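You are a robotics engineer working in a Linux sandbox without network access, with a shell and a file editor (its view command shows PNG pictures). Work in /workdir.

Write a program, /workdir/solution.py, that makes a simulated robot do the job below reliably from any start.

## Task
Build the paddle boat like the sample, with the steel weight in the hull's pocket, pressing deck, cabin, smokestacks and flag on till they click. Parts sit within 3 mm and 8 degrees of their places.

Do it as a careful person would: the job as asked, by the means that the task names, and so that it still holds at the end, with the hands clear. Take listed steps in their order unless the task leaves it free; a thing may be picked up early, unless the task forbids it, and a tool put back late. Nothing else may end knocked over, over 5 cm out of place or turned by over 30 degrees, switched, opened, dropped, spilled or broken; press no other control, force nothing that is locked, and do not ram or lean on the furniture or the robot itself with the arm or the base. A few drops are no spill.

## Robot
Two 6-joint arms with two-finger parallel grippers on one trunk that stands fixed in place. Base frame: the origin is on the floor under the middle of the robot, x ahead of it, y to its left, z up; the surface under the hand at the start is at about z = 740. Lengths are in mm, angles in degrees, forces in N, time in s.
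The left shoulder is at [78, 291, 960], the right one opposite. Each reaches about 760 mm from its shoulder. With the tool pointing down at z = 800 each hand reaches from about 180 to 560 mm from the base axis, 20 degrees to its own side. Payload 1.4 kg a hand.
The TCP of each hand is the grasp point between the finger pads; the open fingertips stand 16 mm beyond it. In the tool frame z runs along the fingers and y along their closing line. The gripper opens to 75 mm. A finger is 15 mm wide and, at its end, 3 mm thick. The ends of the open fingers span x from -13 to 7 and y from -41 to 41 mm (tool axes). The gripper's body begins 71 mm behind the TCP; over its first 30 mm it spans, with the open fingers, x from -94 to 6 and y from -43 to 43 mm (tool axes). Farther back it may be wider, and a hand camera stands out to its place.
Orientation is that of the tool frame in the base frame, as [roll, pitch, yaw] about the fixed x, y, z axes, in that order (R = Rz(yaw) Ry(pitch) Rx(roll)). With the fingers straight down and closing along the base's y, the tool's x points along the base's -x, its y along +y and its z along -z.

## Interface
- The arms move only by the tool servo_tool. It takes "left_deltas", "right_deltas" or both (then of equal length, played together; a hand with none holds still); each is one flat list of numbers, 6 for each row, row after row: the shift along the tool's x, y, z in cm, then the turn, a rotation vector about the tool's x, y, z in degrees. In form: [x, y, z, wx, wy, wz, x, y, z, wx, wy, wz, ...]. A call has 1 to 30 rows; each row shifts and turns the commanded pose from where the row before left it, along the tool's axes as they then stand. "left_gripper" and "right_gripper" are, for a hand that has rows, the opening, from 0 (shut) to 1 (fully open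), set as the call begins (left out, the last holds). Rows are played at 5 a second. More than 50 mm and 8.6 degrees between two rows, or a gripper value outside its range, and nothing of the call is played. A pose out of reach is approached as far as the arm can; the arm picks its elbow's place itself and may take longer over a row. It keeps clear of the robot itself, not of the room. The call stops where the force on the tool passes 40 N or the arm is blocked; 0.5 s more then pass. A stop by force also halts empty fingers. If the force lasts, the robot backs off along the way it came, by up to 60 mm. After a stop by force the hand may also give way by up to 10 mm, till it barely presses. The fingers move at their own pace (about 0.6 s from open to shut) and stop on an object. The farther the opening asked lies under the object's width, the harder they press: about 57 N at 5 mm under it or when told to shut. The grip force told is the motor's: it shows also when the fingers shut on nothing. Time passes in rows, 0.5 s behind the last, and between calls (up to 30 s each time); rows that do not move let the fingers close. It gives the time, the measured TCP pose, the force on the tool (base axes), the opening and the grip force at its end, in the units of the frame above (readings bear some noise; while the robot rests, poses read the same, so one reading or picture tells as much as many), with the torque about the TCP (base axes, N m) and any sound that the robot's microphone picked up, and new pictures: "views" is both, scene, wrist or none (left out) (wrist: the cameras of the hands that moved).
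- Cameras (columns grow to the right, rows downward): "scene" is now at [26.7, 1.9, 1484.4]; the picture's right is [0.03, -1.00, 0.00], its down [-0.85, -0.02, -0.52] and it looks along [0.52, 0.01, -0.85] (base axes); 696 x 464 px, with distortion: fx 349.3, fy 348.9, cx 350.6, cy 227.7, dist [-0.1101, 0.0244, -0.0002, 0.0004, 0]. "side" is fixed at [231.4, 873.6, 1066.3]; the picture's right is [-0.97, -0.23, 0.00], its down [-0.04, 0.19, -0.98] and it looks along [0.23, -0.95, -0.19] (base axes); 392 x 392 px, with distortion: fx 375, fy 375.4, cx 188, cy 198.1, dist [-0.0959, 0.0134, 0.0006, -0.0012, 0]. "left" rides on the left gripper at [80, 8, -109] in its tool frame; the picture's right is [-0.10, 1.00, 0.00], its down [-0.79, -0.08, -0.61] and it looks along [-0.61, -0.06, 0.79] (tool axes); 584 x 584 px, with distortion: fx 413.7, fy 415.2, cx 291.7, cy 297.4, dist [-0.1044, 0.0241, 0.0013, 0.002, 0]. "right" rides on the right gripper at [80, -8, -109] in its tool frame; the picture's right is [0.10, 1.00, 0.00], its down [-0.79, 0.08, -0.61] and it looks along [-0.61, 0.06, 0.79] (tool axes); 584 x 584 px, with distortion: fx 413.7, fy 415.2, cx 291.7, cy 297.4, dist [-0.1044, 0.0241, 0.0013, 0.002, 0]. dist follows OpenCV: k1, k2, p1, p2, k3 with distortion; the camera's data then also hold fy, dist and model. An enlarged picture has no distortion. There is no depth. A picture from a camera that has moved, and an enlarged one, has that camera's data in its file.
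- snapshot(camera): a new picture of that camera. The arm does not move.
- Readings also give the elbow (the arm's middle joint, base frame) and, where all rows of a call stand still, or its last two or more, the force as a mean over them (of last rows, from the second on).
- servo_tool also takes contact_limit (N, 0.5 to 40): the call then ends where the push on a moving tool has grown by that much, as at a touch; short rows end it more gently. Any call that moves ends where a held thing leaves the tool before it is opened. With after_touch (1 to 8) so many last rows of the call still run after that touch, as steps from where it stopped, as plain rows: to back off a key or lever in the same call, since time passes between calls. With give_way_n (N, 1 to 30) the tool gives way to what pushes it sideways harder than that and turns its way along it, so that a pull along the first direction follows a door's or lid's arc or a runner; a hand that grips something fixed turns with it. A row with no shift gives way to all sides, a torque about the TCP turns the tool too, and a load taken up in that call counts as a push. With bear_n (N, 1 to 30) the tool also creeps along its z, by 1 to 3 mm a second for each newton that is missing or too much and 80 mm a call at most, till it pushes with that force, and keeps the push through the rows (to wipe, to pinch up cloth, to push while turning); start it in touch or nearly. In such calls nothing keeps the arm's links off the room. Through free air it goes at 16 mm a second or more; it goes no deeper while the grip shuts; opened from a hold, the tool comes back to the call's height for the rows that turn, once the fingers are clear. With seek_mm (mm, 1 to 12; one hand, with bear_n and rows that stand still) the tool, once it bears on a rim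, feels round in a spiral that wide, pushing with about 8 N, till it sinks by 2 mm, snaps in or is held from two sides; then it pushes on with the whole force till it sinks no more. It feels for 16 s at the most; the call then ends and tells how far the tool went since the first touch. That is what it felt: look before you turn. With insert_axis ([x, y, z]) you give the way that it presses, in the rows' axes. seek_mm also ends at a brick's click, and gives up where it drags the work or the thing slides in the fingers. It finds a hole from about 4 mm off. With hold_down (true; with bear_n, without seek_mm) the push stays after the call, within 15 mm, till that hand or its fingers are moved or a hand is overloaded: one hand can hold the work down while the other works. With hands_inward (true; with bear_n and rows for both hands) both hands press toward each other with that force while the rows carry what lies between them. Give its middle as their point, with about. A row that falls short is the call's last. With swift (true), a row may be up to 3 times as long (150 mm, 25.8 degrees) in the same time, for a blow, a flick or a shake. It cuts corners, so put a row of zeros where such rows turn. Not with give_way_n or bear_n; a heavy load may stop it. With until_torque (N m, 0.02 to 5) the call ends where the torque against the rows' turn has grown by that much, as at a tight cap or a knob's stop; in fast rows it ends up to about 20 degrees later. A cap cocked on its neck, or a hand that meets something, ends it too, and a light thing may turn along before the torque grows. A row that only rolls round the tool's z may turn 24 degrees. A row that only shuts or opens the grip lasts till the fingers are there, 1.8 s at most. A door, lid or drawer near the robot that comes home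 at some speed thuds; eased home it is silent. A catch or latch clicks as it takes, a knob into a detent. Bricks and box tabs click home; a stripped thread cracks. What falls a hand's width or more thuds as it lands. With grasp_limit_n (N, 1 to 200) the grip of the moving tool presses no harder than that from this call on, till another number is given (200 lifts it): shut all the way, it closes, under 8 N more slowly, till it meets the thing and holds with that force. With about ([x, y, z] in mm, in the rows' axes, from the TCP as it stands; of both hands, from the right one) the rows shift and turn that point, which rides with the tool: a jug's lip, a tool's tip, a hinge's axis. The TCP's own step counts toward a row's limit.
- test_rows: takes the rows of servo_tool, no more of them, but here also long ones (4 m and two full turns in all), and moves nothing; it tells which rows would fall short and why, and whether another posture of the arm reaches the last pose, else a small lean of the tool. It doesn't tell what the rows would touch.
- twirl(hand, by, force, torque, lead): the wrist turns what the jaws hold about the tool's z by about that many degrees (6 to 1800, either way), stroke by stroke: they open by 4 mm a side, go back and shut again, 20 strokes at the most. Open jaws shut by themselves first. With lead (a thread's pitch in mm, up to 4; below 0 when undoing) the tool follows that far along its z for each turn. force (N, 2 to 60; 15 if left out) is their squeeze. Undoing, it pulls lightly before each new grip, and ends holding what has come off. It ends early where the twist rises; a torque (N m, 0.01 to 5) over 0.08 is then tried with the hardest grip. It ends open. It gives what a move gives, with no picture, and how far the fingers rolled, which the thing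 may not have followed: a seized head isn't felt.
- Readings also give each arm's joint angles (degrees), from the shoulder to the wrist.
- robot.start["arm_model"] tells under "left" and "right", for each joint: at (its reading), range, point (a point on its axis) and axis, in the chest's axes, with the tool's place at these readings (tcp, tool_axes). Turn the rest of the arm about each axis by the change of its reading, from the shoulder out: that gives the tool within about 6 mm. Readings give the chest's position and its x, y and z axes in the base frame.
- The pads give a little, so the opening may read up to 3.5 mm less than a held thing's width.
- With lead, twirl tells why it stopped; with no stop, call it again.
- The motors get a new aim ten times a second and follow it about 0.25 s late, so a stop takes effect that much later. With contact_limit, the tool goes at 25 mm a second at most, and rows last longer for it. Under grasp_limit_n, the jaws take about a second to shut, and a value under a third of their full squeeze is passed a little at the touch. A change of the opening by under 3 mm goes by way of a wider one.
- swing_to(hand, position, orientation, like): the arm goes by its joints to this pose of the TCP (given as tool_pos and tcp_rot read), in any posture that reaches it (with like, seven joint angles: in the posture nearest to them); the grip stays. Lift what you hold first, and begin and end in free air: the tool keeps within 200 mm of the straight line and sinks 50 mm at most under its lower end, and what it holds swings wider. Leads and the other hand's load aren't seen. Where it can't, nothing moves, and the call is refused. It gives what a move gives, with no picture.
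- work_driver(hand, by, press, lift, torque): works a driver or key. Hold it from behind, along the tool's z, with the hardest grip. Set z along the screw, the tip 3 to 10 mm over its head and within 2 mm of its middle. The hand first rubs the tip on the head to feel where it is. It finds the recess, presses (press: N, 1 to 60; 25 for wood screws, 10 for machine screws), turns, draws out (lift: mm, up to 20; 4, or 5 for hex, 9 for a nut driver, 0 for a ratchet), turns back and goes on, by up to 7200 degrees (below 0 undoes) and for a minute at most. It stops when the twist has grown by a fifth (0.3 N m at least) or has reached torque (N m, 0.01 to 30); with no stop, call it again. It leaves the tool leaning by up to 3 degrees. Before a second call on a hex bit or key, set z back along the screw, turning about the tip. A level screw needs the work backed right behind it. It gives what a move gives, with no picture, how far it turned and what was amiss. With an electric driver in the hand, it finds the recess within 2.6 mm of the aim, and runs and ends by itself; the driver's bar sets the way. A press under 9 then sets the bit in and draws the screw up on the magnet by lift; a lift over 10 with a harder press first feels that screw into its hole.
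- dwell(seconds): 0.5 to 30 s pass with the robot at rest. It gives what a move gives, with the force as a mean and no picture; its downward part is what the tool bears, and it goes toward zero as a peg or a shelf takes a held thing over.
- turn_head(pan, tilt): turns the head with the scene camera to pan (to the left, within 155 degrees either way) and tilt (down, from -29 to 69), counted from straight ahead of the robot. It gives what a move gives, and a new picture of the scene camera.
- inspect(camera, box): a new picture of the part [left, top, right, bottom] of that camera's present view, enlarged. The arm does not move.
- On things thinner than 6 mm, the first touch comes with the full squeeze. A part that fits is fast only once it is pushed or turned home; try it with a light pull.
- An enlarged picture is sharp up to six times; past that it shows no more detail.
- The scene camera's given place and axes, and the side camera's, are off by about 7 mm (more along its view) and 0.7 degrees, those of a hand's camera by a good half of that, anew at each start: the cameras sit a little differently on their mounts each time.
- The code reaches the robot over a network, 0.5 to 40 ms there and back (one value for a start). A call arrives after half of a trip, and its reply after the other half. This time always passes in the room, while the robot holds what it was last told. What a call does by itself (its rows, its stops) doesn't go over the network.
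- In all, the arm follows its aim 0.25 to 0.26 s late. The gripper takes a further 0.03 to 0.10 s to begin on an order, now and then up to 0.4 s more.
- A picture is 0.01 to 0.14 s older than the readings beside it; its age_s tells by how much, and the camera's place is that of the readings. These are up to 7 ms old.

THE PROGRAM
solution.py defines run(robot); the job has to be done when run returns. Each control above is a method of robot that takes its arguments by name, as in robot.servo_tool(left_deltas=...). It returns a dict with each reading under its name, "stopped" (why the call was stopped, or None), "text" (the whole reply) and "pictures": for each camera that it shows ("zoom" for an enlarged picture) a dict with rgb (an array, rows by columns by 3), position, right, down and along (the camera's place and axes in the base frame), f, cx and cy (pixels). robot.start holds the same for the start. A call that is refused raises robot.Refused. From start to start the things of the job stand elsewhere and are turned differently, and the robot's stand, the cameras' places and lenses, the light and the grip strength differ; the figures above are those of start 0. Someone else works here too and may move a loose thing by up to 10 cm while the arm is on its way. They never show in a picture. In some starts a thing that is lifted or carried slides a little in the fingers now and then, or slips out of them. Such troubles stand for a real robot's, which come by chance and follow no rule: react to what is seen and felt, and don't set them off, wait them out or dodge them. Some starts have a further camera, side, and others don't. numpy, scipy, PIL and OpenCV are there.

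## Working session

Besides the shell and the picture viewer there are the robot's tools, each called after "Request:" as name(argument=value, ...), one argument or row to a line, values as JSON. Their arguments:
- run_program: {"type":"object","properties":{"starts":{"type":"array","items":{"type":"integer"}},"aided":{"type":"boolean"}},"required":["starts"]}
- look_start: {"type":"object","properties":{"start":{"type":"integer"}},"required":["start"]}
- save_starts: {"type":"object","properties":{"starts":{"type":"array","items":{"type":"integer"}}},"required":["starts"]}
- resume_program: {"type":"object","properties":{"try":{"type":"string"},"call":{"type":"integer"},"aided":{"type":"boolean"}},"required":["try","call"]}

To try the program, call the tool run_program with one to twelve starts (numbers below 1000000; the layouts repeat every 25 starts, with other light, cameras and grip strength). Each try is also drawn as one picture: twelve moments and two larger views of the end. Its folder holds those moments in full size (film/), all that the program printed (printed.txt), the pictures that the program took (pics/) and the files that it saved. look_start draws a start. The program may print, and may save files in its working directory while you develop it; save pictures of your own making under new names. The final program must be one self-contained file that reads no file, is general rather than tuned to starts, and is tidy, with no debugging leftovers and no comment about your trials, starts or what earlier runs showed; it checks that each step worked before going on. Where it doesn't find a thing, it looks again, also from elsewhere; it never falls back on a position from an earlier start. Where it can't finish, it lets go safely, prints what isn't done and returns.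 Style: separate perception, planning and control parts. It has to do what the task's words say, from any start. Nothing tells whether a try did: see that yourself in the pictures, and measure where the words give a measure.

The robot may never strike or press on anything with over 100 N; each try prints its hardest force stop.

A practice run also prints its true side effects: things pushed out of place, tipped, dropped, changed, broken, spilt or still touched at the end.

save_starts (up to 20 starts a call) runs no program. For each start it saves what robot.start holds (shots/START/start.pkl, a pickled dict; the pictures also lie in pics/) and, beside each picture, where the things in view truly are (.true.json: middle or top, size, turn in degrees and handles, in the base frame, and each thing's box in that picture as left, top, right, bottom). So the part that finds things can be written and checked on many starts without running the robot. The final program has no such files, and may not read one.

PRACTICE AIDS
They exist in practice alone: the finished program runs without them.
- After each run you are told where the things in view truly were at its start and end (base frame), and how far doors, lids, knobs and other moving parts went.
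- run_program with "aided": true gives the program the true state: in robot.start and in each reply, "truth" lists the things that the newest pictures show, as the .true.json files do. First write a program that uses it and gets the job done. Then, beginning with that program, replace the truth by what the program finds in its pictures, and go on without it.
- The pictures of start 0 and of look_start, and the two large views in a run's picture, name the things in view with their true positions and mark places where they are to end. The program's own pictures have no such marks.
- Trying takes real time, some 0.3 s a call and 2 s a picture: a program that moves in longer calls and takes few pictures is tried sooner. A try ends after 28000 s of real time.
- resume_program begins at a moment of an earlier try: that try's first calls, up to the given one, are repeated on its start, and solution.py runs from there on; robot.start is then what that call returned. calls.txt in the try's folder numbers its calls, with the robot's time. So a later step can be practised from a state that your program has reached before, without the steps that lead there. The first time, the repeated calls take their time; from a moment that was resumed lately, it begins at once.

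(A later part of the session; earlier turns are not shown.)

```bash
cd /workdir && cat dev/task.py
```

```text
from eyes import *
from plan import *
from contextlib import suppress

TRIES = 9
RUB_FORCES = (0.8, 1.3)
PRESS_FORCES = (3.0, 5.0, 7.0, 9.0, 12.0, 15.0, 19.0)


class Builder:
    """Does the job, step by step."""

    def __init__(self, robot):
        self.rig = Rig(robot)
        self.eyes = Eyes(self.rig)
        self.arms = []

    @property
    def scene(self):
        return self.eyes.scene

    def park(self, arm):
        if np.abs(arm.q - PARKED).max() > 3.0:
            self.travel(arm, PARKED)
        if arm.adrift:
            arm.anchor()

    def travel(self, arm, goal, opening=None, pace=35.0):
        """Takes an arm to joint angles by a free way, with the other arm parked."""
        for other in self.arms:
            if other is not arm and goal is not PARKED:
                self.park(other)
        width = max(arm.opening, opening or 0.0)
        arm.follow(Space(self.scene, self.arms).route(arm, goal, width, arm.held), pace, opening)
        arm.bias = np.eye(4)

    def prepare(self):
        for arm in self.rig.arms.values():
            arm.follow([[PARKED]], opening=75.0)
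            arm.anchor()
        self.eyes.survey()
        for hand, arm in self.rig.arms.items():
            start = self.rig.robot.start
            arm.model = ArmModel(hand, self.scene.base, inverse(read_pose(start, hand)) @ reported_pose(start["pictures"][hand]))
        for arm in self.rig.arms.values():
            self.arms.append(arm)
            if not self.calibrate(arm):
                self.park(arm)
                self.arms.remove(arm)

    def calibrate(self, arm):
        """Shows the hull to the hand's camera from several sides; tells whether the arm can be used."""
        seen, tried = 0, []
        while seen < 3 and len(tried) < 6:
            views = viewpoints(Space(self.scene, self.arms), arm, np.array([0, 0, 14.0]), 200.0 if seen else 250.0, 15.0 if seen else 30.0)
            if not views:
                break
            q = max((view[0] for view in views[:12]), key=lambda q: min((np.linalg.norm(q - other) for other in tried), default=0))
            tried.append(q)
            self.travel(arm, q)
            seen += self.eyes.sight_boats(arm, first=not seen)
        log("calibrated", arm.hand, seen, arm.model.errors)  # dev
        return seen >= 2

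    def locate(self, kind, seat):
        """A loose part of a kind; where none is known, the head and then the hands look for one."""
        def known():
            return sorted((part for part in self.scene.loose if part.kind is kind), key=lambda part: gap(part.pose, seat)[0])

        if not known():
            for arm in self.arms:
                self.park(arm)
            self.eyes.survey()
        spots, unseen = list(table_points(115.0)), self.eyes.unseen
        while spots and not known():
            spot = spots.pop(int(np.argmax([(np.linalg.norm(unseen - spot, axis=1) < 90).sum() for spot in spots])))
            unseen = unseen[np.linalg.norm(unseen - spot, axis=1) > 90]
            self.look_at(spot, kind)
        if not known():
            raise Setback(f"the {kind.name} was not found")
        return known()[0]

    def look_at(self, spot, kind, lost=None):
        """Looks for a part around a spot with the hand that has the steepest view of it."""
        space = Space(self.scene, self.arms)
        views = [(ray[2], arm, q) for arm in self.arms for q, ray in viewpoints(space, arm, spot, 230.0, 40.0)[:1]]
        if views:
            _, arm, q = min(views, key=lambda view: view[0])
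            self.travel(arm, q, 75.0)
            self.eyes.search(arm, kind, lost)

    def grasp(self, transfer, part):
        """Goes to a part and shuts the fingers on it."""
        arm, grip = transfer.arm, transfer.grip
        planned = part.pose
        twin = inverse(planned) @ transfer.pick.pose

        def tool(back=0.0):
            return part.pose @ twin @ grip.pose @ shift(z=-back)

        arm.bias = np.eye(4)
        self.travel(arm, arm.joints(tool(STANDOFF)), transfer.pick.opening)
        for back in (STANDOFF - 12.0, 0.0):
            if not self.eyes.sight(arm, part) and self.scene.hidden(part, arm.eye) < 0.5:
                self.eyes.search(arm, part.kind, lost=part)
                raise Setback(f"the {part.kind.name} is not where it was")
            if gap(planned, part.pose)[0] > 10.0 or gap(planned, part.pose)[1] > 14.0:
                raise Setback(f"the {part.kind.name} lies otherwise than planned")
            arm.line(tool(back), pace=9.0, tolerance=None if back else 1.3)
        arm.grip(0.0)
        log("gripped", arm.opening, grip.width)  # dev
        if not -4.5 < arm.opening - grip.width < 2.5:
            arm.grip(transfer.pick.opening)
            arm.line(tool(STANDOFF), pace=8.0)
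            self.eyes.search(arm, part.kind, lost=part)
            raise Setback(f"the grip on the {part.kind.name} failed")
        self.scene.loose.remove(part)
        slid = np.clip((inverse(arm.tool) @ tool())[:3, 3], -3.0, 3.0) * [1, 0, 1]
        arm.held, arm.width = Part(part.kind, shift(*slid) @ inverse(grip.pose)), grip.width

    def check_held(self, arm, seat):
        """Looks at the held part; returns how far it is from its seat."""
        if not (arm.holding and self.eyes.sight_held(arm, seat)):
            raise Setback(f"the {arm.held.kind.name} does not show in the hand")
        return -arm.miss(seat @ inverse(arm.held.pose), arm.held.pose[:3, 3])

    def carry(self, arm, seat, height):
        """Lifts the held part and brings it over a seat."""
        arm.line(shift(z=14.0) @ arm.tool, pace=6.0)
        arm.bias = np.eye(4)
        self.travel(arm, arm.joints(shift(z=height) @ seat @ inverse(arm.held.pose)), pace=25.0)

    def line_up(self, arm, seat):
        """Brings the held part a little over its fit, so that sinking will take it in; returns how far over."""
        part, kind = arm.held, arm.held.kind
        weights = np.array([1, 1, 0.2 * kind.play, 0.3, 0.3, 0.0 if kind.axis == 2 else np.radians(kind.shape.radius)])

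        def left():
            return arm.aim(shift(z=kind.lead) @ seat @ inverse(part.pose), part.pose[:3, 3], kind.hover)

        for _ in range(6):
            if max(np.linalg.norm(left()[0] * weights), abs(left()[0][2]), 1.8 * np.linalg.norm(left()[0][3:5])) > 3.5:
                slope = arm.jacobian(part.pose[:3, 3])[:3, 1]
                arm.line(shift(*(kind.hover * slope / slope[2] + [0, 0, kind.lead])) @ seat @ inverse(part.pose), pace=6.0)
            arm.settle(left, weights, 0.8 * kind.play)
            height = self.check_held(arm, seat)[2] - kind.lead
            log("lined", height, left()[0])  # dev
            if np.linalg.norm(left()[0] * weights) < kind.play:
                break
        return max(height, 0.0)

    def corner_in(self, arm, seat):
        """Starts a box in a fit without a chamfer: one corner first, which is then slid into the fit's corner."""
        part, point = arm.held, arm.held.pose[:3, 3]

        def cocked(x, y):
            corner = seat[:3, 3] + part.kind.shape.high * [x, y, -1]
            return shift(*(corner - [2.0 * x, 2.0 * y, 0])) @ turn(1, 3.5 * x) @ turn(0, -6.0 * y) @ shift(*-corner) @ seat

        x, y = min(((-1, -1), (-1, 1), (1, -1), (1, 1)),
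                   key=lambda signs: hand_costs(arm, (cocked(*signs) @ inverse(part.pose))[None], 15.0)[0])
        arm.sink(self.line_up(arm, cocked(x, y)) + 4.5, point)
        arm.shove([(0, 3.0 * y, 0), (3.0 * x, 0, 0), (0, 3.0 * y, 0), (x, y, 0)], point)
        arm.push([x, y, -1.5], point, seat @ inverse(part.pose), pace=1.0)

    def engage(self, arm, seat):
        """Gets the held part started in its fit; returns the seat as it was felt."""
        kind, clicks = arm.held.kind, self.rig.clicks
        aim = Aim(seat[:3, 3] - arm.eye, kind.play)
        self.check_held(arm, seat)
        for _ in range(8):
            spot = aim.best()
            if kind.chamfered:
                arm.sink(self.line_up(arm, shift(*spot) @ seat) + 4.0, arm.held.pose[:3, 3])
            else:
                self.corner_in(arm, shift(*spot) @ seat)
            for force in RUB_FORCES + (None,):
                if self.rig.clicks > clicks:
                    return shift(*spot) @ seat
                off = self.check_held(arm, seat)
                log("sunk", force, spot, off, arm.force)  # dev
                if off[2] < kind.lead - 2.0:
                    return shift(*spot) @ seat
                if force is None or np.linalg.norm(off[:2] - spot) > 3.0:
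                    break
                aim.missed(off[:2])
                arm.sink(1.5, arm.held.pose[:3, 3])
                arm.rub(force, arm.held.pose[:3, 3])
            arm.line(shift(z=6.0) @ arm.tool, pace=4.0)
        raise Setback(f"the {kind.name} does not go in")

    def lower(self, arm, seat):
        """Lowers the held part to the middle of a loose fit."""
        point = arm.held.pose[:3, 3]
        arm.line(shift(z=-1.5) @ seat @ inverse(arm.held.pose), pace=2.5)
        for _ in range(3):
            off = self.check_held(arm, seat)
            log("lowered", off, arm.force)  # dev
            if np.linalg.norm(off[:2]) > 1.7:
                arm.line(shift(z=3.0) @ arm.tool, pace=2.5)
                arm.settle(lambda: arm.aim(seat @ inverse(arm.held.pose), point, 2.0), (1, 1, 0.2, 0.3, 0.3, 0.3), 0.8, 5)
            elif off[2] < 1.2:
                return
            arm.sink(4.0, point)

    def press(self, arm, seat, clicks):
        """Lowers the held part into a tight fit and presses harder and harder, till more clicks have been heard."""
        goal, point = seat @ inverse(arm.held.pose), arm.held.pose[:3, 3]
        arm.line(shift(z=-1.5) @ goal, pace=2.5)
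        log("lowered", arm.miss(goal, point), arm.force)  # dev
        for force in PRESS_FORCES:
            if self.rig.clicks == clicks:
                arm.push([0, 0, -force], point, goal)
                log("pushed", force, arm.miss(goal, point), arm.force)  # dev
            if self.rig.clicks == clicks and force > 6.0:
                arm.rub(2.0, point)
        arm.push([0, 0, 0], point, goal)

    def release(self, arm, stop):
        """Lets go, backs off and looks how the part lies."""
        part = Part(arm.held.kind, arm.tool @ arm.held.pose @ inverse(stop.pose) @ stop.rest)
        arm.held = None
        self.scene.loose.append(part)
        arm.grip(stop.opening)
        arm.line(arm.tool @ shift(z=-STANDOFF), pace=8.0)
        if not self.eyes.sight(arm, part, SET_DOWN) and self.scene.hidden(part, arm.eye) < 0.5:
            self.eyes.search(arm, part.kind, lost=part)
            raise Setback(f"the {part.kind.name} did not stay where it was put")
        return part

    def put_down(self, arm, stop):
        self.carry(arm, stop.pose, HOVER)
        self.eyes.sight_held(arm, stop.pose)
        arm.line(shift(z=-1.5) @ stop.pose @ inverse(arm.held.pose), pace=4.0)
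        self.release(arm, stop)

    def fit_in(self, transfer, part):
        """Takes the part that was just grasped to its seat, and enters it in the boat if it then sits right."""
        arm, kind, seat, clicks = transfer.arm, part.kind, transfer.drop.pose, self.rig.clicks
        if started(part, seat):
            felt = nearest_twin(kind, arm.tool @ arm.held.pose, seat)
        else:
            self.carry(arm, seat, HOVER + kind.lead)
            felt = self.engage(arm, seat)
        if kind.clicks:
            self.press(arm, felt, clicks)
        else:
            self.lower(arm, felt)
        self.eyes.sight_held(arm, seat)
        part = self.release(arm, transfer.drop)
        aside, above, angle = seat_error(kind, part.pose, seat)
        log("RESULT", kind.name, part.pose[:3, 3] - seat[:3, 3], angle, "clicked", self.rig.clicks > clicks)  # dev
        if kind.clicks and self.rig.clicks > clicks and np.hypot(aside, above) < 3.5:
            part.pose = nearest_twin(kind, part.pose, seat)
        elif np.hypot(aside, above) > (0.8 if kind.clicks else 2.3) or angle > 4.0:
            raise Setback(f"the {kind.name} does not sit right")
        self.scene.loose.remove(part)
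        self.scene.set_built(self.scene.built + [part])

    def recover(self, transfer):
        """After a setback: sets down what the hand still holds, and takes the hand clear."""
        arm = transfer.arm
        if arm.holding:
            self.put_down(arm, Planner(self.scene, self.arms, arm.held).set_aside(transfer))
        elif arm.held is not None:
            log("LOST", arm.tool @ arm.held.pose[:, 3])  # dev
            arm.held = None
            arm.line(shift(z=30.0) @ arm.tool)
        elif Space(self.scene, self.arms).room(arm, arm.q, arm.tool, arm.opening) < 8.0:
            arm.line(arm.tool @ shift(z=-STANDOFF / 2))
        if arm.adrift:
            self.park(arm)

    def plan(self, part, seat, failed):
        """The part's next transfer; where there is none, the part is looked at more closely."""
        try:
            return Planner(self.scene, self.arms, part, failed).transfer(seat)
        except Setback:
            self.look_at(part.middle, part.kind, lost=part)
            raise

    def mount(self, kind, seat):
        """Gets a part of a kind into its seat."""
        failed, pending = [], None
        for _ in range(TRIES):
            try:
                if pending is not None:
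                    self.recover(pending)
                    pending = None
                checkpoint(self)  # dev
                part = self.locate(kind, seat)
                transfer = pending = self.plan(part, seat, failed)
                log("PLAN", kind.name, transfer.arm.hand, transfer.cost, "final", transfer.final, "w", transfer.grip.width, transfer.pick.opening, transfer.drop.opening, part.middle, "tilt", np.degrees(np.arccos([-(s.pose @ transfer.grip.pose)[2, 2] for s in (transfer.pick, transfer.drop)])))  # dev
                self.grasp(transfer, part)
                if transfer.final:
                    return self.fit_in(transfer, part)
                self.put_down(transfer.arm, transfer.drop)
                pending = None
            except Setback as setback:
                log("SETBACK", setback)  # dev
                print(f"Setback: {setback}.")
                failed += [pending] if pending is not None else []
        if pending is not None:
            self.recover(pending)
        raise Setback(f"the {kind.name} could not be fitted")

    def build(self):
        if self.scene is None:  # dev
            self.prepare()
        for _ in range(3):
            for kind, seat in self.scene.open_steps():
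                self.mount(kind, seat)
            for arm in self.arms:
                self.park(arm)
            self.eyes.review()
            if not self.scene.open_steps():
                return

    def withdraw(self):
        """Lets go of what a hand still holds, as low as it can, and takes the hands clear."""
        for arm in self.arms:
            with suppress(Setback):
                if arm.holding:
                    arm.feel_down()
                    arm.grip(arm.width + 12.0)
                    arm.line(arm.tool @ shift(z=-STANDOFF), pace=8.0)
                arm.held = None
                self.park(arm)


def run(robot):
    builder = Builder(robot)
    try:
        builder.build()
    except Setback as setback:
        print(f"Stopped: {setback}.")
        builder.withdraw()
    steps = BUILD_ORDER if builder.scene is None else builder.scene.open_steps()
    print("Not done: " + ", ".join(kind.name for kind, _ in steps) + "." if steps else "The boat is built.")
```

```bash
cd /workdir && cat dev/plan.py
```

```text
from scene import *
from arm import *

STANDOFF = 45.0         # how far behind its grasp a hand stops to look
HOVER = 20.0            # how far over the start of its fit a part is brought
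PRESS_FORCE = 20.0
PARKED = np.array([0.0, -20.0, 80.0, 80.0, 90.0, 0.0])
WALLS = np.array([498.0, 170.0])
NEXT_KIT = (((-800, -140, -20), (-400, 170, 70)), ((-560, 25, 0), (-408, 110, 255)))
OWN_BODY = ((STAND[::2], STAND[1::2]), ((-80, -70, 900), (75, 70, 1560)))
GRIPPER_BOXES = (((-97, -48, -150), (11, 48, -60)), ((0, -16, -160), (95, 16, -118)))
CAMERA_BALL = (np.array([89.0, 0.0, -121.0]), 26.0)
HAND_MARKS = np.array([(*CAMERA_BALL[0], CAMERA_BALL[1]), (-93, 0, -60, 0), (-25, 0, -8, 0), (0, 0, 15.8, 0)])
REGRASP_COST = 2.0


@dataclass(eq=False)
class Grip:
    pose: np.ndarray    # the tool in the part's frame
    width: float
    cost: float
    firm: bool          # fit for setting the part in its place


@lru_cache(maxsize=None)
def grips(kind):
    """Every way to hold a kind of part, with the pads' patch of contact centred on the hold."""
    x, z = np.meshgrid(np.arange(-26, 7.1, 0.5), np.arange(-8, 15.9, 0.5))
    on_pad = (x <= np.interp(z, FINGER[:, 0], FINGER[:, 1])) & (x >= np.interp(z, FINGER[:, 0], FINGER[:, 2]))
    pad = np.c_[x[on_pad], 0 * x[on_pad], z[on_pad]]
    found = []
    for hold in kind.holds:
        place = inverse(UPRIGHT if hold.rest is None else hold.rest) @ shift(*hold.at)
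        for tilt in range(-40, 80, 5):
            leaning = turn(1, -tilt) @ TOOL_DOWN
            points = apply(leaning, pad)
            rise = hold.tips - points[:, 2].min()
            patch = points[(points[:, 2] + rise > hold.band[0]) & (points[:, 2] + rise < hold.band[1])]
            pose = shift(-patch[:, 0].mean(), 0, rise) @ leaning
            found += [Grip(place @ turn(2, way) @ pose, hold.width, hold.cost, hold.firm) for way in hold.headings]
    return [grip for grip in found if gripper_gap(apply(inverse(grip.pose), kind.shape.skin), grip.width + 3.0) > 0.6]


def tilt_of(tools):
    """How far tools lean about their closing lines: positive with the camera's side down."""
    return np.degrees(np.arctan2(-tools[..., 2, 0], -tools[..., 2, 2]))


@lru_cache(maxsize=None)
def landings(kind, rest_index):
    """How a part is held, relative to a rest, when it is let go there, and how far it then leans; by grip and twin.

    Where the hand would have to lie too flat, the part leans in its stead and falls into the rest."""
    rest, shape = kind.rests[rest_index], kind.shape
    floor = apply(rest, shape.vertices)[:, 2].min()
    poses, leans = [], []
    for grip in grips(kind):
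        for twin in kind.twins:
            tool, held = rest @ twin @ grip.pose, rest @ twin
            lean = np.clip(tilt_of(tool) - np.clip(tilt_of(tool), -20.0, 35.0), -kind.lean_limit, kind.lean_limit)
            if lean:
                held = frame(rotvec(np.radians(lean) * tool[:3, 1])) @ held
                held[2, 3] = floor - (shape.vertices @ held[2, :3]).min()
            poses.append(inverse(rest) @ held)
            leans.append(abs(lean))
    return np.reshape(poses, (-1, len(kind.twins), 4, 4)), np.reshape(leans, (-1, len(kind.twins)))


def box_gap(points, low, high):
    beyond = np.maximum(np.asarray(low) - points, points - np.asarray(high))
    return np.linalg.norm(np.maximum(beyond, 0), axis=-1) + np.minimum(beyond.max(-1), 0)


def box_points(low, high):
    return np.stack(np.meshgrid(*np.linspace(low, high, 3).T), -1).reshape(-1, 3)


def gripper_gap(points, opening):
    """The least distance of points, given in the tool's frame, from the fingers, the gripper's body and its camera."""
    x, y, z = points[:, 0], np.abs(points[:, 1]) - opening / 2, points[:, 2]
    front, back, inner, outer = (np.interp(z, FINGER[:, 0], FINGER[:, k]) for k in range(1, 5))
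    beyond = np.array([np.maximum(x - front, 0.78 * (back - x)), np.maximum(inner - y, y - outer), np.maximum(z - 15.8, -62 - z)])
    least = (np.sqrt((np.maximum(beyond, 0) ** 2).sum(0)) + np.minimum(beyond.max(0), 0)).min(initial=99.0)
    behind = points[z < -35]
    gaps = [box_gap(behind, *box) for box in GRIPPER_BOXES] + [np.linalg.norm(behind - CAMERA_BALL[0], axis=1) - CAMERA_BALL[1]]
    return min(least, np.min(gaps, initial=99.0) - 2.0)


@lru_cache(maxsize=None)
def gripper_balls(opening):
    """Points on the gripper's outside, in the tool's frame, with the room that each needs."""
    z = np.r_[15.8:-20:-3.0, -20:-61:-10.0]
    front, back, inner, outer = (np.interp(z, FINGER[:, 0], FINGER[:, k]) for k in range(1, 5))
    fingers = np.vstack([np.c_[x, side * (opening / 2 + y), z]
                         for x in (front, (front + back) / 2, back) for y in (inner, outer) for side in (-1, 1)])
    body = np.vstack([box_points(*box) for box in GRIPPER_BOXES])
    return np.vstack([fingers, body, CAMERA_BALL[0]]), np.r_[np.zeros(len(fingers)), np.full(len(body), 2.0), CAMERA_BALL[1] + 2.0]


SAMPLE_SKIN = thinned(SAMPLE_BOAT.skin, 3.0)


class Space:
    """Tells how much room an arm has among the things of a scene."""

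    def __init__(self, scene, arms, without=None):
        self.base = scene.base
        cloud = np.vstack([scene.boat.skin, SAMPLE_SKIN, FITTINGS.skin])
        self.cloud = np.vstack([cloud[cloud[:, 2] > 2.5]]
                               + [apply(part.pose, part.kind.shape.skin) for part in scene.loose if part is not without])
        self.other_arm = {hand: arm_balls(other, PARKED) for hand, other in zip(HANDS, HANDS[::-1])}

    def around(self, points, radii):
        """Room from the walls, the next kit and the robot's own body."""
        own = apply(inverse(self.base), points)
        gaps = ([(WALLS - points[:, :2]).min(1)] + [box_gap(points, *box) for box in NEXT_KIT]
                + [box_gap(own, *box) for box in OWN_BODY])
        return (np.min(gaps, axis=0) - radii).min()

    def room(self, arm, q, tool, opening, part=None, carried=None):
        """The least gap of the arm at these joints; also from a further part, and that of a carried one."""
        points, radii = gripper_balls(round(opening))
        near = self.cloud[np.abs(self.cloud[:, 0] - tool[0, 3]) < 190]
        if part is not None:
            near = np.vstack([near, apply(part.pose, part.kind.shape.skin)])
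        near = apply(inverse(tool), near)
        least = gripper_gap(near[(np.abs(near[:, 1]) < 80) & (near[:, 2] < 35)], opening)
        if carried is not None:
            shape = carried.kind.shape
            least = min(least, box_gap(apply(inverse(carried.pose), near), shape.low, shape.high).min(initial=99.0))
            corners = apply(carried.pose, box_points(shape.low, shape.high))
            points, radii = np.vstack([points, corners]), np.r_[radii, np.zeros(len(corners))]
        points = apply(tool, points)
        least = min(least, (points[:, 2] - radii - ground(points, 2.0 + radii)).min(), self.around(points, radii) - 2.0)
        balls, sizes = (a[2:] for a in arm_balls(arm.hand, q))
        others, other_sizes = self.other_arm[arm.hand]
        apart = np.linalg.norm(balls[:, None] - others, axis=2) - sizes[:, None] - other_sizes
        balls = apply(self.base, balls)
        return min(least, self.around(balls, sizes), apart.min() - 30.0, (balls[:, 2] - sizes).min() - 40.0)

    def clear(self, arm, way, opening, carried, margin=12.0):
        """Whether a way through these joint angles keeps its margin, which may shrink toward its ends."""
        steps = [way[0]]
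        for a, b in zip(way, way[1:]):
            far, turned = gap(forward(arm.hand, a), forward(arm.hand, b))
            steps += list(np.linspace(a, b, 2 + int(max(far / 14.0, turned / 5.0, np.abs(b - a).max() / 4.0)))[1:])
        tools = [arm.model.footing() @ forward(arm.hand, q + arm.model.errors[:6]) for q in steps]
        along = np.r_[0, np.cumsum([sum(gap(a, b)) for a, b in zip(tools, tools[1:])])]

        def room(k):
            return self.room(arm, steps[k], tools[k], opening, carried=carried)

        needed = np.minimum(room(0) - 1.5 + 0.15 * along, room(-1) - 1.5 + 0.15 * (along[-1] - along))
        order = np.argsort(np.arange(len(steps)) * 0.618 % 1)
        return all(room(k) >= min(margin, needed[k]) for k in order)

    def route(self, arm, goal, opening, carried=None):
        """Legs of joint angles from where the arm is to a goal: as low as the things between allow."""
        start = arm.angles

        def raised(q, up, back):
            tool = arm.model.tool(q)
            inward = unit((apply(self.base, arm_root(arm.hand)) - tool[:3, 3]) * [1, 1, 0])
            return arm.model.rough_joints(shift(*(back * inward + [0, 0, up])) @ tool)

        heights = [arm.model.tool(q)[2, 3] for q in (start, goal)]
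        ways = [[start, goal]]
        for back in (0, 40, 110):
            for level in min(heights) + np.array([0, 20, 40, 65, 95, 130, 180]):
                over = [raised(q, max(0, level - z), back) for q, z in zip((start, goal), heights)]
                ways.append([start, *over, goal])
        for q in (start, goal):
            ways += [[start, raised(start, up, back), np.r_[q[0], PARKED[1:]], raised(goal, up, back), goal]
                     for up, back in ((60, 0), (100, 60))]
        for way in ways:
            way = [way[0]] + [b for a, b in zip(way, way[1:]) if not np.abs(b - a).max() < 0.7]
            if joint_margin(np.array(way[1:-1] or [PARKED])).min() > 1.0 and self.clear(arm, way, opening, carried):
                return [list(np.linspace(a, b, 9)[1:]) for a, b in zip(way, way[1:])] or [[goal]]
        raise Setback("there is no free way")


def hand_costs(arm, tools, rise):
    """How awkward it is to hold each tool pose, the standoff behind it and a pose above it; infinite where it can't be."""
    marks = tools[..., None, :3, 3] + np.einsum("...ij,kj->...ki", tools[..., :3, :3], HAND_MARKS[:, :3])
    room = np.minimum(marks[..., 2] - ground(marks), WALLS[1] - marks[..., 1]) - HAND_MARKS[:, 3]
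    free = (room.min(-1) > 0) & (tools[..., 2, 2] < -0.5)
    costs, tools = np.full(free.shape, np.inf), tools[free]
    q = np.array([arm.model.rough_joints(M) for M in (tools, tools @ shift(z=-STANDOFF), shift(z=rise) @ tools)])
    margin, elbow = joint_margin(q).min(0), q[..., 2].min(0)
    cost = (0.6 * ramp(margin, 14.0, 2.0) + 1.2 * ramp(elbow, 65.0, 25.0) + (q[0, :, 5] / 170.0) ** 2
            + ((q[0, :, 4] - 90.0) / 60.0) ** 2 + (np.degrees(np.arccos(-np.maximum(tools[:, 2, 2], -1))) / 60.0) ** 2)
    costs[free] = np.where(margin > 2.0, cost, np.inf)
    return costs


@dataclass(eq=False)
class Site:
    """Where a transfer can begin or end."""
    pose: np.ndarray        # of the part at rest
    held: np.ndarray        # its poses in the hand there, by grip and variant, relative to that
    costs: np.ndarray       # of these
    seated: bool = False


@dataclass(eq=False)
class Stop:
    """One end of a transfer."""
    cost: float
    pose: np.ndarray = None     # of the part in the hand, turned so that the grip applies
    opening: float = 0.0        # that has room there
    rest: np.ndarray = None     # the part's pose without the hand


@dataclass(eq=False)
class Transfer:
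    cost: float
    arm: "Arm"
    grip: Grip
    pick: Stop
    drop: Stop
    final: bool


class Planner:
    """Chooses the hand and the grip for one part, with stops on the board between grips where one won't do."""

    def __init__(self, scene, arms, part, failed=()):
        self.scene, self.arms, self.part, self.kind = scene, arms, part, part.kind
        self.space = Space(scene, arms, without=part)
        self.grips = grips(self.kind)
        self.grip_poses = np.array([grip.pose for grip in self.grips])
        self.grip_costs = np.array([[grip.cost for grip in self.grips]] * len(arms))
        for transfer in failed:
            alike = np.einsum("gij,ij->g", self.grip_poses[:, :3, :3], transfer.grip.pose[:3, :3]) > 2.9
            self.grip_costs[arms.index(transfer.arm), alike] += 0.4
        self.stops = {}

    def lying(self, pose):
        skews = np.array(self.kind.skews)
        held = both(self.kind.twins, [turn(2, skew) for skew in skews])
        return Site(pose, held[None], np.tile(np.abs(skews) / 6.0, len(self.kind.twins))[None])

    def landing(self, pose, rest_index):
        held, leans = landings(self.kind, rest_index)
        return Site(pose, held, leans / 20.0)

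    def seat(self, pose):
        tilts = tilt_of(self.grip_poses)
        costs = np.where([grip.firm for grip in self.grips], (tilts / 32.0) ** 2 + 0.02 * np.maximum(0, -tilts), np.inf)
        return Site(pose, self.kind.twins[None], costs[:, None], seated=True)

    def rough_costs(self, site, wanted=True):
        """By arm, grip and variant, without a look at the things around; only for the arms' grips that are wanted."""
        size = (len(self.grips), site.held.shape[1])
        costs = np.full((len(self.arms), *size), np.inf)
        for arm, own, rows in zip(self.arms, costs, np.broadcast_to(wanted, costs.shape[:2])):
            tools = site.pose @ np.broadcast_to(site.held, (*size, 4, 4))[rows] @ self.grip_poses[rows, None]
            own[rows] = hand_costs(arm, tools, HOVER + self.kind.lead if site.seated else 30.0)
        return costs + site.costs

    def stop(self, site, hand, row, costs):
        """The best variant for an arm's grip at a site, with the room around the hand taken into account."""
        if (site, hand, row) not in self.stops:
            best = Stop(np.inf)
            for k in np.argsort(costs)[:14]:
                if costs[k] < best.cost:
                    pose = site.pose @ site.held[row % len(site.held), k]
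                    rest = site.pose @ self.kind.twins[k * len(self.kind.twins) // len(costs)]
                    cost, opening = self.rate(self.arms[hand], self.grips[row], pose, rest, site.seated)
                    best = min(best, Stop(cost + costs[k], pose, opening, rest), key=lambda stop: stop.cost)
            self.stops[site, hand, row] = best
        return self.stops[site, hand, row]

    def rate(self, arm, grip, pose, rest, seated):
        """The cost of the narrowness around a grip, and the best opening to come or leave with."""
        tool, part = pose @ grip.pose, Part(self.kind, rest)
        q = arm.model.rough_joints(tool)
        best = (np.inf, 0.0)
        if seated and self.kind.clicks and not can_press(arm, q):
            return best
        shut = min(self.space.room(arm, q, M, grip.width) for M in (tool, shift(z=12.0) @ tool))
        for spare in (24.0, 16.0, 10.0, 7.0) if shut > 1.2 else ():
            opening = min(75.0, grip.width + spare)
            cost = ramp(opening - grip.width, 20.0, 6.0) * (0.55 if seated else 1.35)
            if cost >= best[0]:
                break
            rooms = [shut]
            for back in (0.0, 8.0, 20.0, STANDOFF):
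                if min(rooms) > 1.2:
                    away = tool @ shift(z=-back)
                    rooms.append(self.space.room(arm, arm.model.rough_joints(away), away, opening, part))
            if min(rooms) > 1.2:
                cost += 2.0 * ramp(min(rooms), 2.4, 1.2) + 1.5 * ramp(min(rooms[2:]), 5.0, 2.0) + ramp(rooms[-1], 14.0, 2.0)
                best = min(best, (cost, opening))
        if best[0] == np.inf:
            return best
        eye = tool @ shift(z=0.0 if seated else -STANDOFF) @ arm.model.mount[:, 3]
        return best[0] + 2.0 * self.scene.hidden(part, eye[:3]), best[1]

    def true_costs(self, site):
        """By arm and grip."""
        costs = self.rough_costs(site)
        return np.array([[self.stop(site, hand, row, own).cost for row, own in enumerate(rows)] for hand, rows in enumerate(costs)])

    def between(self, start, end, limit=np.inf):
        """The cheapest single transfer from one site to another, if one costs less than the limit."""
        picks, drops = self.rough_costs(start), self.rough_costs(end)
        least, best = self.grip_costs + picks.min(2) + drops.min(2), None
        for hand, row in sorted(np.argwhere(least < limit).tolist(), key=lambda index: least[tuple(index)]):
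            if least[hand, row] >= limit:
                break
            pick = self.stop(start, hand, row, picks[hand, row])
            if self.grip_costs[hand, row] + pick.cost + drops[hand, row].min() < limit:
                drop = self.stop(end, hand, row, drops[hand, row])
                if self.grip_costs[hand, row] + pick.cost + drop.cost < limit:
                    limit = self.grip_costs[hand, row] + pick.cost + drop.cost
                    best = Transfer(limit, self.arms[hand], self.grips[row], pick, drop, end.seated)
        return best

    def open_sites(self, rest_indices):
        """Where the part can be set down, on open stretches of the board."""
        shape, sites = self.kind.shape, []
        for x in np.arange(-240.0, 230.0, 52.0):
            for y in (-95.0, -55.0, 0.0, 45.0):
                near = self.space.cloud[np.linalg.norm(self.space.cloud[:, :2] - [x, y], axis=1) < shape.radius + 30] * [1, 1, 0]
                for index in rest_indices:
                    lying = apply(self.kind.rests[index], shape.vertices - shape.centre)
                    low, high = lying.min(0), lying.max(0)
                    for yaw in self.kind.headings(self.kind.rests[index])[::2]:
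                        place = shift(x, y, -low[2]) @ turn(2, yaw)
                        if (within(BOARD, apply(place, lying), -8.0).all()
                                and box_gap(apply(inverse(place), near), low, high).min(initial=99.0) > 22):
                            sites.append(self.landing(place @ self.kind.rests[index] @ shift(*-shape.centre), index))
        return sites

    def transfer(self, seat):
        """The next transfer of the part on its way to a seat."""
        start, end = self.lying(self.part.pose), self.seat(seat)
        best = self.between(start, end)
        limit = np.inf if best is None else best.cost - REGRASP_COST
        if limit < 1.5 or best is not None and started(self.part, seat):
            return best
        picks, onward = (self.grip_costs + self.true_costs(site) for site in (start, end))
        sites = self.open_sites([0])
        ways = np.array([sum(np.linalg.norm((site.pose - pose)[:2, 3]) for pose in (start.pose, seat)) / 1500.0 for site in sites])
        rests = ways + self.least_through(onward, [self.lying(site.pose) for site in sites])
        options = zip(rests + self.least_through(picks, sites), ways, sites)
        for least, way, site in sorted(options, key=lambda option: option[0])[:30]:
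            second = least < limit and self.between(self.lying(site.pose), end, limit - way)
            first = second and self.between(start, site, limit - way - second.cost)
            if first:
                best, limit = first, first.cost + second.cost + way - 0.3
        return best or self.fetch(start, picks, sites, rests)

    def least_through(self, costs, sites):
        """For each site, the least sum of a grip's cost elsewhere and its rough cost there."""
        return np.array([(costs + self.rough_costs(site, costs < np.inf).min(2)).min() for site in sites])

    def fetch(self, start, picks, uprights, rests):
        """A transfer that only lays the part where it can be stood up next."""
        onward = np.full(picks.shape, np.inf)
        for k in np.argsort(rests)[:60]:
            onward = np.minimum(onward, self.grip_costs + self.rough_costs(uprights[k]).min(2) + rests[k])
        sites = self.open_sites(range(1, len(self.kind.rests)))
        costs = self.least_through(picks, sites) + self.least_through(onward, [self.lying(site.pose) for site in sites])
        for k in np.argsort(costs)[:30]:
            first = costs[k] < np.inf and self.between(start, sites[k])
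            if first:
                return first
        raise Setback(f"no grip reaches the {self.kind.name}")

    def set_aside(self, transfer):
        """A stop nearby where the part in the hand can be put down again."""
        hand, row = self.arms.index(transfer.arm), self.grips.index(transfer.grip)
        wanted = np.arange(len(self.grips)) == row
        options = [(np.linalg.norm((site.pose - transfer.arm.tool)[:3, 3]) / 300.0, self.rough_costs(site, wanted)[hand, row], site)
                   for site in self.open_sites([0])]
        for _, costs, site in sorted(options, key=lambda option: option[0] + option[1].min())[:20]:
            stop = self.stop(site, hand, row, costs)
            if stop.cost < np.inf:
                return stop
        return transfer.pick


def can_press(arm, q):
    return joint_margin(q + push_offset(arm.hand, q, (0, 0, 8), np.array([0, 0, -PRESS_FORCE]))) > -4.0


def viewpoints(space, arm, target, distance, margin):
    """Joint angles from which the hand's camera has a target in clear view, with the camera's direction; best first."""
    outward = target - apply(space.base, arm_root(arm.hand))
    bearing = np.degrees(np.arctan2(outward[1], outward[0]))
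    aim = apply(arm.model.mount, distance * unit([0, -0.27, 1]))
    found = []
    for tilt in range(-10, 51, 15):
        for roll in range(-90, 91, 30):
            for further in (0, 70, 160):
                R = turn(2, bearing) @ turn(1, -tilt) @ turn(2, roll) @ TOOL_DOWN
                ray = unit(R[:3, :3] @ (aim - arm.model.mount[:3, 3]))
                tool = shift(*(target - apply(R, aim) - further * ray)) @ R
                q = arm.model.rough_joints(tool)
                if joint_margin(q) > 6 and ray[2] < -0.4 and space.room(arm, q, tool, 75.0) > margin:
                    found.append((further / 80.0 + (roll / 120.0) ** 2 + 3 * (1 + ray[2]), q, ray))
                    break
    return [(q, ray) for _, q, ray in sorted(found, key=lambda view: view[0])]


class Aim:
    """Where to try a fit next. The camera may misjudge its place, mostly along the view; each miss narrows that down."""

    def __init__(self, view, play):
        self.spots = np.stack(np.meshgrid(*[np.linspace(-3.0, 3.0, 31)] * 2), -1).reshape(-1, 2)
        along = self.spots @ unit(view[:2])
        self.odds = (1 + along ** 2 / 1.8 + ((self.spots ** 2).sum(1) - along ** 2) / 0.6) ** -2.5
        self.play = play

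    def chances(self, spot, blur):
        return ramp(np.linalg.norm(self.spots - spot, ord=4, axis=1), self.play + blur, self.play - blur)

    def best(self):
        return max(self.spots, key=lambda spot: self.odds @ self.chances(spot, 0.6))

    def missed(self, spot):
        self.odds = self.odds * (1 - 0.85 * self.chances(spot, 0.3))
```

```bash
cd /workdir && cat dev/eyes.py dev/scene.py
```

```text
from see import *
from arm import *

SEARCH_ORDER = (CABIN, AXLE, STACK, RING, FLAG, DECK, WEIGHT)
HEAD_TILT = 57.0
CLOSE_SURE, HELD_SURE = 0.48, 0.36
HELD = (3.0, 0.7, 3.0, 2.0, 8.0, 2.0)       # how a part may lie between the pads, in the tool's axes
UNMOVED = (0.3, 0.3, 0.3, 0.5, 1.0, 0.5)    # how it may lie if it has not slid since the last look
SEATED = (1.0, 2.0, 0.4, 1.0, 2.0, 1.5)     # how it may lie in a loose fit
SET_DOWN = (2.0, 2.0, 1.2, 4.0, 4.0, 6.0)   # how a part may lie just after it was let go


def table_points(step):
    x, y = np.meshgrid(np.arange(TABLE[0], TABLE[1] - 20, step), np.arange(TABLE[2], TABLE[3] + 1, step))
    return np.c_[x.ravel(), y.ravel(), np.zeros(x.size)]


def corners_of(kind, pose, margin=0.0):
    low, high = kind.shape.low - margin, kind.shape.high + margin
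    return apply(pose, [(x, y, z) for x in (low[0], high[0]) for y in (low[1], high[1]) for z in (low[2], high[2])])


def best_fit(finder, part, spread, carrier=()):
    """Fits a part and the camera, starting from where the part was and, if need be, from around there."""
    camera = finder.picture.chain[0]
    start, tries = camera.M, []
    for aside in 6.0 * np.vstack([np.zeros(3), np.eye(3), -np.eye(3)]):
        camera.M = start
        tries.append((finder.fit(part.kind, part.pose, spread, carrier, aside), camera.M, camera.covariance, finder.matches))
        if tries[-1][0].score > 0.72:
            break
    seen, camera.M, camera.covariance, finder.matches = max(tries, key=lambda fit: fit[0].score)
    return seen


class Eyes:
    """Takes the pictures, and from them keeps the scene and the arms' models true. It moves no arm."""

    def __init__(self, rig):
        self.rig, self.scene = rig, None
        self.lenses = rig.robot.start["pictures"]
        self.white = {}
        self.unseen = table_points(20.0)

    def head_view(self, pan):
        return self.rig.call("turn_head", pan=float(pan), tilt=HEAD_TILT)["pictures"]["scene"]

    def find_hull(self):
        """The robot's base in the hull's frame, roughly."""
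        for pan in (0, -40, 40):
            data = self.head_view(pan)
            for hull in Finder(Picture(data, white=whiteness(data["rgb"])), [], BOARD_HEIGHT).find(EMPTY_HULL):
                return inverse(hull.pose)
        raise Setback("the hull is not in sight")

    def head_picture(self, base, boat):
        """A sharp picture of the whole bench, placed by the boats, with the base that follows from it."""
        x, y, _ = inverse(base)[:3, 3]
        lens = self.head_view(np.degrees(np.arctan2(y, x)))
        points = np.vstack([table_points(20.0) + [0, 0, z] for z in (TABLE_TOP, 40.0)])
        pixels = lens_pixels(lens, apply(inverse(base @ reported_pose(lens)), points))
        size = np.array(lens["rgb"].shape[1::-1])
        tile, low, high = size // 4, np.maximum(pixels.min(0), 0), np.minimum(pixels.max(0), size)
        counts = np.ceil((high - low - 10) / (tile - 10)).astype(int)
        tiles = []
        for left in np.linspace(low[0], high[0] - tile[0], counts[0]):
            for top in np.linspace(low[1], high[1] - tile[1], counts[1]):
                corner = np.maximum([left, top], 0).astype(int)
                if ((pixels > corner) & (pixels < corner + tile)).all(1).sum() > 5:
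                    tiles.append(self.rig.call("inspect", camera="scene", box=np.r_[corner, corner + tile].tolist())["pictures"]["zoom"])
        picture, base, support = place_head(mosaic(tiles), base, boat)
        log("head", support)  # dev
        if support < 0.4:
            raise Setback("the boat does not look as it should")
        return picture, base

    def survey(self):
        """Finds the loose parts with the head camera. The arms must be parked."""
        if self.scene is None:
            picture, base = self.head_picture(self.find_hull(), HULL)
            self.scene = Scene(base)
        else:
            picture, _ = self.head_picture(self.scene.base, self.scene.boat)
        scene = self.scene
        earlier, scene.loose = scene.loose, []
        robot = scene.robot_body({hand: arm.q for hand, arm in self.rig.arms.items()})
        finder = Finder(picture, scene.bodies() + [robot])
        for kind in SEARCH_ORDER:
            scene.loose += finder.find(kind, scene.lacking(kind))
        points = table_points(20.0)
        pixels = picture.project(points)
        self.unseen = points[~picture.inside(pixels) | (cast(picture, scene.bodies()[:2] + [robot], pixels)[2] >= 0)]
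        for part in earlier:
            if scene.lacking(part.kind) and all(np.linalg.norm(part.middle - other.middle) > 17 for other in scene.loose):
                scene.loose.append(part)
        log_survey(picture, scene)  # dev

    def review(self):
        """Looks at the boat with the head. A part that a later step has shifted in its loose fit counts as loose again."""
        scene = self.scene
        picture, _ = self.head_picture(scene.base, scene.boat)
        for kind, seat in BUILD_ORDER:
            if kind in (AXLE, RING):
                part = next(part for part in scene.built if part.kind is kind)
                scene.set_built(other for other in scene.built if other is not part)
                finder = Finder(picture, scene.bodies())
                seen = finder.fit(kind, part.pose, SEATED)
                log("REVIEW", kind.name, seen.score, seen.pose[:3, 3] - seat[:3, 3])  # dev
                log_picture("review", picture, finder.matches, False)  # dev
                if seen.score > HELD_SURE and np.hypot(*seat_error(kind, seen.pose, seat)[:2]) < 2.2:
                    scene.set_built(scene.built + [seen])
                else:
                    scene.loose.append(seen)

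    def hand_bodies(self, arm, camera, matched=False):
        tool = [camera, inverse(arm.model.mount)]
        return ([Body(shape, tool + [shift(y=side * arm.opening / 2)], matched) for side, shape in FINGERS.items()]
                + [Body(CARRIAGE, tool, False)])

    def hand_picture(self, arm, focus=None):
        """A picture from a hand's camera, enlarged on some points or whole, and that camera's pose to be fitted."""
        expected, covariance, _ = arm.model.expect(arm.angles)
        camera = Pose(expected, covariance)
        camera.M = arm.bias @ expected
        lens = self.lenses[arm.hand]
        if focus is None:
            data = self.rig.call("snapshot", camera=arm.hand)["pictures"][arm.hand]
        else:
            size = lens["rgb"].shape[0]
            pixels = np.clip(lens_pixels(lens, apply(inverse(camera.M), focus)), 0, size)
            half = np.clip(np.ptp(pixels, axis=0).max() / 2, size / 7, size / 2)
            middle = np.clip((pixels.min(0) + pixels.max(0)) / 2, half, size - half)
            corner = (middle - half).astype(int)
            data = self.rig.call("inspect", camera=arm.hand, box=np.r_[corner, corner + int(2 * half)].tolist())["pictures"]["zoom"]
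        white = self.white.setdefault(arm.hand, whiteness(data["rgb"]))
        dump_view(data, arm, self, camera)  # dev
        return Picture(data, [camera], white), camera

    def accept(self, arm, camera):
        """Takes a fitted camera as the truth of where the hand is."""
        log("  camera", untwist(inverse(camera.prior) @ camera.M))  # dev
        arm.model.learn(arm.angles, camera.M, camera.covariance)
        arm.bias = camera.M @ inverse(arm.model.expect(arm.angles)[0])

    def fit_mount(self, arm, picture):
        """Finds how the camera sits on the hand, from the open fingers in its picture."""
        mount = Pose(arm.model.rated_mount, [2.5, 2.5, 4.0, 0.3, 0.3, 0.3])
        chain, picture.chain = picture.chain, [mount]
        matches = align([picture], [Body(shape, [shift(y=side * arm.opening / 2)]) for side, shape in FINGERS.items()]
                        + [Body(CARRIAGE, [UPRIGHT], False)], (25.0, 15.0, 8.0, 5.0))
        log("mount", untwist(inverse(mount.prior) @ mount.M), np.array([100 * m.support(2.5) for m in matches]))  # dev
        log_picture("mount", picture, matches)  # dev
        arm.model.rated_mount, picture.chain = mount.M, chain

    def sight_boats(self, arm, first=False):
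        """Learns where the hand is from the boats in its picture; tells whether they were seen well."""
        picture, camera = self.hand_picture(arm)
        if first:
            self.fit_mount(arm, picture)
            camera = Pose(*arm.model.expect(arm.angles)[:2])
            picture.chain = [camera]
        bodies, hand = self.scene.bodies(matched=True), self.hand_bodies(arm, camera)
        recentre(picture, camera, bodies[:2], hand)
        matches = align([picture], bodies + hand, (20.0, 12.0, 7.0, 4.0, 3.0))
        lengths = np.array([match.lengths[match.outline].sum() for match in matches])
        support = lengths @ [match.support() for match in matches] / (lengths.sum() + 60.0)
        log("boats", support, lengths)  # dev
        log_picture("boats", picture, matches)  # dev
        if support > 0.55:
            self.accept(arm, camera)
        return support > 0.55

    def sight(self, arm, part, spread=None):
        """Fits a part that is not in the hand, starting from where it was; tells whether it is there."""
        focus = corners_of(part.kind, part.pose, 14.0 if spread is None else 25.0)
        picture, camera = self.hand_picture(arm, focus)
        finder = Finder(picture, self.scene.bodies(part, matched=True) + self.hand_bodies(arm, camera))
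        return self.take(arm, finder, part, best_fit(finder, part, spread), CLOSE_SURE)

    def sight_held(self, arm, seat):
        """Fits the part in the hand, together with the boat under it; tells whether it is there."""
        part = arm.held
        focus = np.vstack([corners_of(part.kind, arm.tool @ part.pose, 8.0), corners_of(part.kind, seat, 24.0)])
        picture, camera = self.hand_picture(arm, focus)
        finder = Finder(picture, self.scene.bodies(matched=True) + self.hand_bodies(arm, camera))
        carrier = [camera, inverse(arm.model.mount)]
        if part.score:
            seen = finder.fit(part.kind, part.pose, UNMOVED, carrier)
            if seen.score > max(part.score - 0.15, HELD_SURE) and np.all(np.array(gap(seen.pose, part.pose)) < (0.4, 1.2)):
                return self.take(arm, finder, part, seen, HELD_SURE)
        return self.take(arm, finder, part, best_fit(finder, part, HELD, carrier), HELD_SURE)

    def take(self, arm, finder, part, seen, least):
        """Takes a sighting as the truth about a part and the hand, if it is good enough."""
        log("sight", part.kind.name, seen.score, untwist(inverse(part.pose) @ seen.pose), np.array([100 * m.support() for m in finder.matches]))  # dev
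        log_picture(part.kind.name, finder.picture, finder.matches)  # dev
        if seen.score > least:
            part.pose, part.score = seen.pose, seen.score
            self.accept(arm, finder.picture.chain[0])
        return seen.score > least

    def search(self, arm, kind, lost=None):
        """Looks for a part of a kind in the whole of a hand's picture, and enters it in the scene."""
        picture, camera = self.hand_picture(arm)
        picture.chain = [camera.M]
        if lost in self.scene.loose:
            self.scene.loose.remove(lost)
        found = Finder(picture, self.scene.bodies() + self.hand_bodies(arm, camera.M)).find(kind)
        log("search", kind.name, [(part.score, part.middle) for part in found])  # dev
        log_picture("search", picture, [])  # dev
        self.scene.loose += found
        return bool(found)
from fit import *
from models import *
from kin import *


def within(box, points, margin=0.0):
    x, y = points[..., 0], points[..., 1]
    return (x > box[0] - margin) & (x < box[1] + margin) & (y > box[2] - margin) & (y < box[3] + margin)


def ground(points, margin=0.0):
    """Height of the board or the table under each point."""
    return np.where(within(BOARD, points, margin), 0.0, TABLE_TOP)


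def nearest_twin(kind, pose, seat):
    return min((seat @ twin for twin in kind.twins), key=lambda twin: gap(pose, twin)[1])


def seat_error(kind, pose, seat):
    """How a part lies off its seat: sideways and upward in mm, and the angle."""
    angle = gap(pose, nearest_twin(kind, pose, seat))[1]
    if kind.axis is not None:
        angle = np.degrees(np.arccos(min(1.0, abs(pose[:3, kind.axis] @ seat[:3, kind.axis]))))
    return np.linalg.norm(pose[:2, 3] - seat[:2, 3]), pose[2, 3] - seat[2, 3], angle


def started(part, seat):
    """Whether a part lies in the fit of a seat, so that it need not be lifted."""
    aside, above, angle = seat_error(part.kind, part.pose, seat)
    return aside < (4.5 if part.kind is AXLE else 2.2) and above < min(part.kind.lead - 1.5, 10.0 if part.kind.clicks else 3.0) and angle < 5.0


class Part:
    def __init__(self, kind, pose, score=0.0):
        self.kind, self.pose, self.score = kind, pose, score

    @property
    def middle(self):
        return apply(self.pose, self.kind.shape.centre)

    def body(self):
        return Body(self.kind.shape, [self.pose], matched=False)


class Scene:
    """What is known of the bench: the robot's base in the hull's frame, the loose parts and the boat so far."""

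    def __init__(self, base):
        self.base, self.loose, self.built = base, [], []
        self.boat = HULL

    def set_built(self, parts):
        self.built = list(parts)
        self.boat = merged([(HULL, UPRIGHT)] + [(part.kind.shape, part.pose, part.kind.clicks) for part in self.built])

    def open_steps(self):
        return [(kind, seat) for kind, seat in BUILD_ORDER
                if not any(part.kind is kind and gap(part.pose, seat)[0] < 8.0 for part in self.built)]

    def lacking(self, kind):
        """How many parts of a kind are not accounted for."""
        return sum(k is kind for k, _ in BUILD_ORDER) - sum(part.kind is kind for part in self.loose + self.built)

    def bodies(self, without=None, matched=False):
        """All that can show in a picture; the two boats can serve to place the camera."""
        return ([Body(self.boat, [UPRIGHT], matched), Body(SAMPLE_BOAT, [UPRIGHT], matched), Body(FITTINGS, [UPRIGHT], False)]
                + [part.body() for part in self.loose if part is not without])

    def hidden(self, part, eye):
        """The share of a part that the boat hides from an eye."""
        sights = apply(part.pose, part.kind.shape.skin[::25]) - eye
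        return np.mean(self.boat.cast(eye, unit(sights))[0] < np.linalg.norm(sights, axis=1) - 12.0)

    def robot_body(self, joints):
        """The robot's stand and arms, as far as they hide the bench from the head."""
        shape = Shape()
        shape.slab(rectangle(*STAND[:4]), *STAND[4:], GREY)
        cube = np.array([(x, y, z) for x in (-1, 1) for y in (-1, 1) for z in (-1, 1)])
        for hand, q in joints.items():
            balls = [middle + 0.65 * radius * cube for middle, radius in zip(*arm_balls(hand, q))]
            for a, b in zip(balls, balls[1:]):
                shape.solid(np.vstack([a, b]), GREY)
        return Body(shape.done(), [self.base], matched=False)


def resting(shape, M, level=None):
    """The poses in which a shape with this turn and middle can lie: flat, or leaning over the board's edge."""
    middle = apply(M, shape.centre)
    if level is not None:
        return [shift(z=level - apply(M, shape.vertices)[:, 2].min()) @ M]
    skin = apply(M, shape.skin[::1 + len(shape.skin) // 1500]) - middle
    low = skin[skin[:, 2] < skin[:, 2].min() + 2.5]
    on_board = within(BOARD, low + middle)
    poses = []
    if within(BOARD, middle + low.mean(0), 4.0):
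        poses += resting(shape, M, 0.0)
    if not within(BOARD, low + middle, -6.0).any():
        poses += resting(shape, M, TABLE_TOP)
    if on_board.all() or not on_board.any():
        return poses or resting(shape, M, TABLE_TOP)
    x, y, _ = middle + low[~on_board].mean(0)
    outward = np.array([(-1, 0, 0), (1, 0, 0), (0, -1, 0), (0, 1, 0)])[
        np.argmax([BOARD[0] - x, x - BOARD[1], BOARD[2] - y, y - BOARD[3]])]
    if (low[on_board] @ outward).max() < 12:
        axis = np.cross([0, 0, 1], outward)
        for angle in np.arange(4, 46, 2):
            R = rotvec(np.radians(angle) * axis)
            points = skin @ R.T + middle
            floor = ground(points)
            rise = floor - points[:, 2]
            if floor[rise.argmax()] < 0:
                poses.append(frame(R, middle + [0, 0, rise.max()]) @ shift(*-middle) @ M)
                break
    return poses or resting(shape, M, TABLE_TOP)
```

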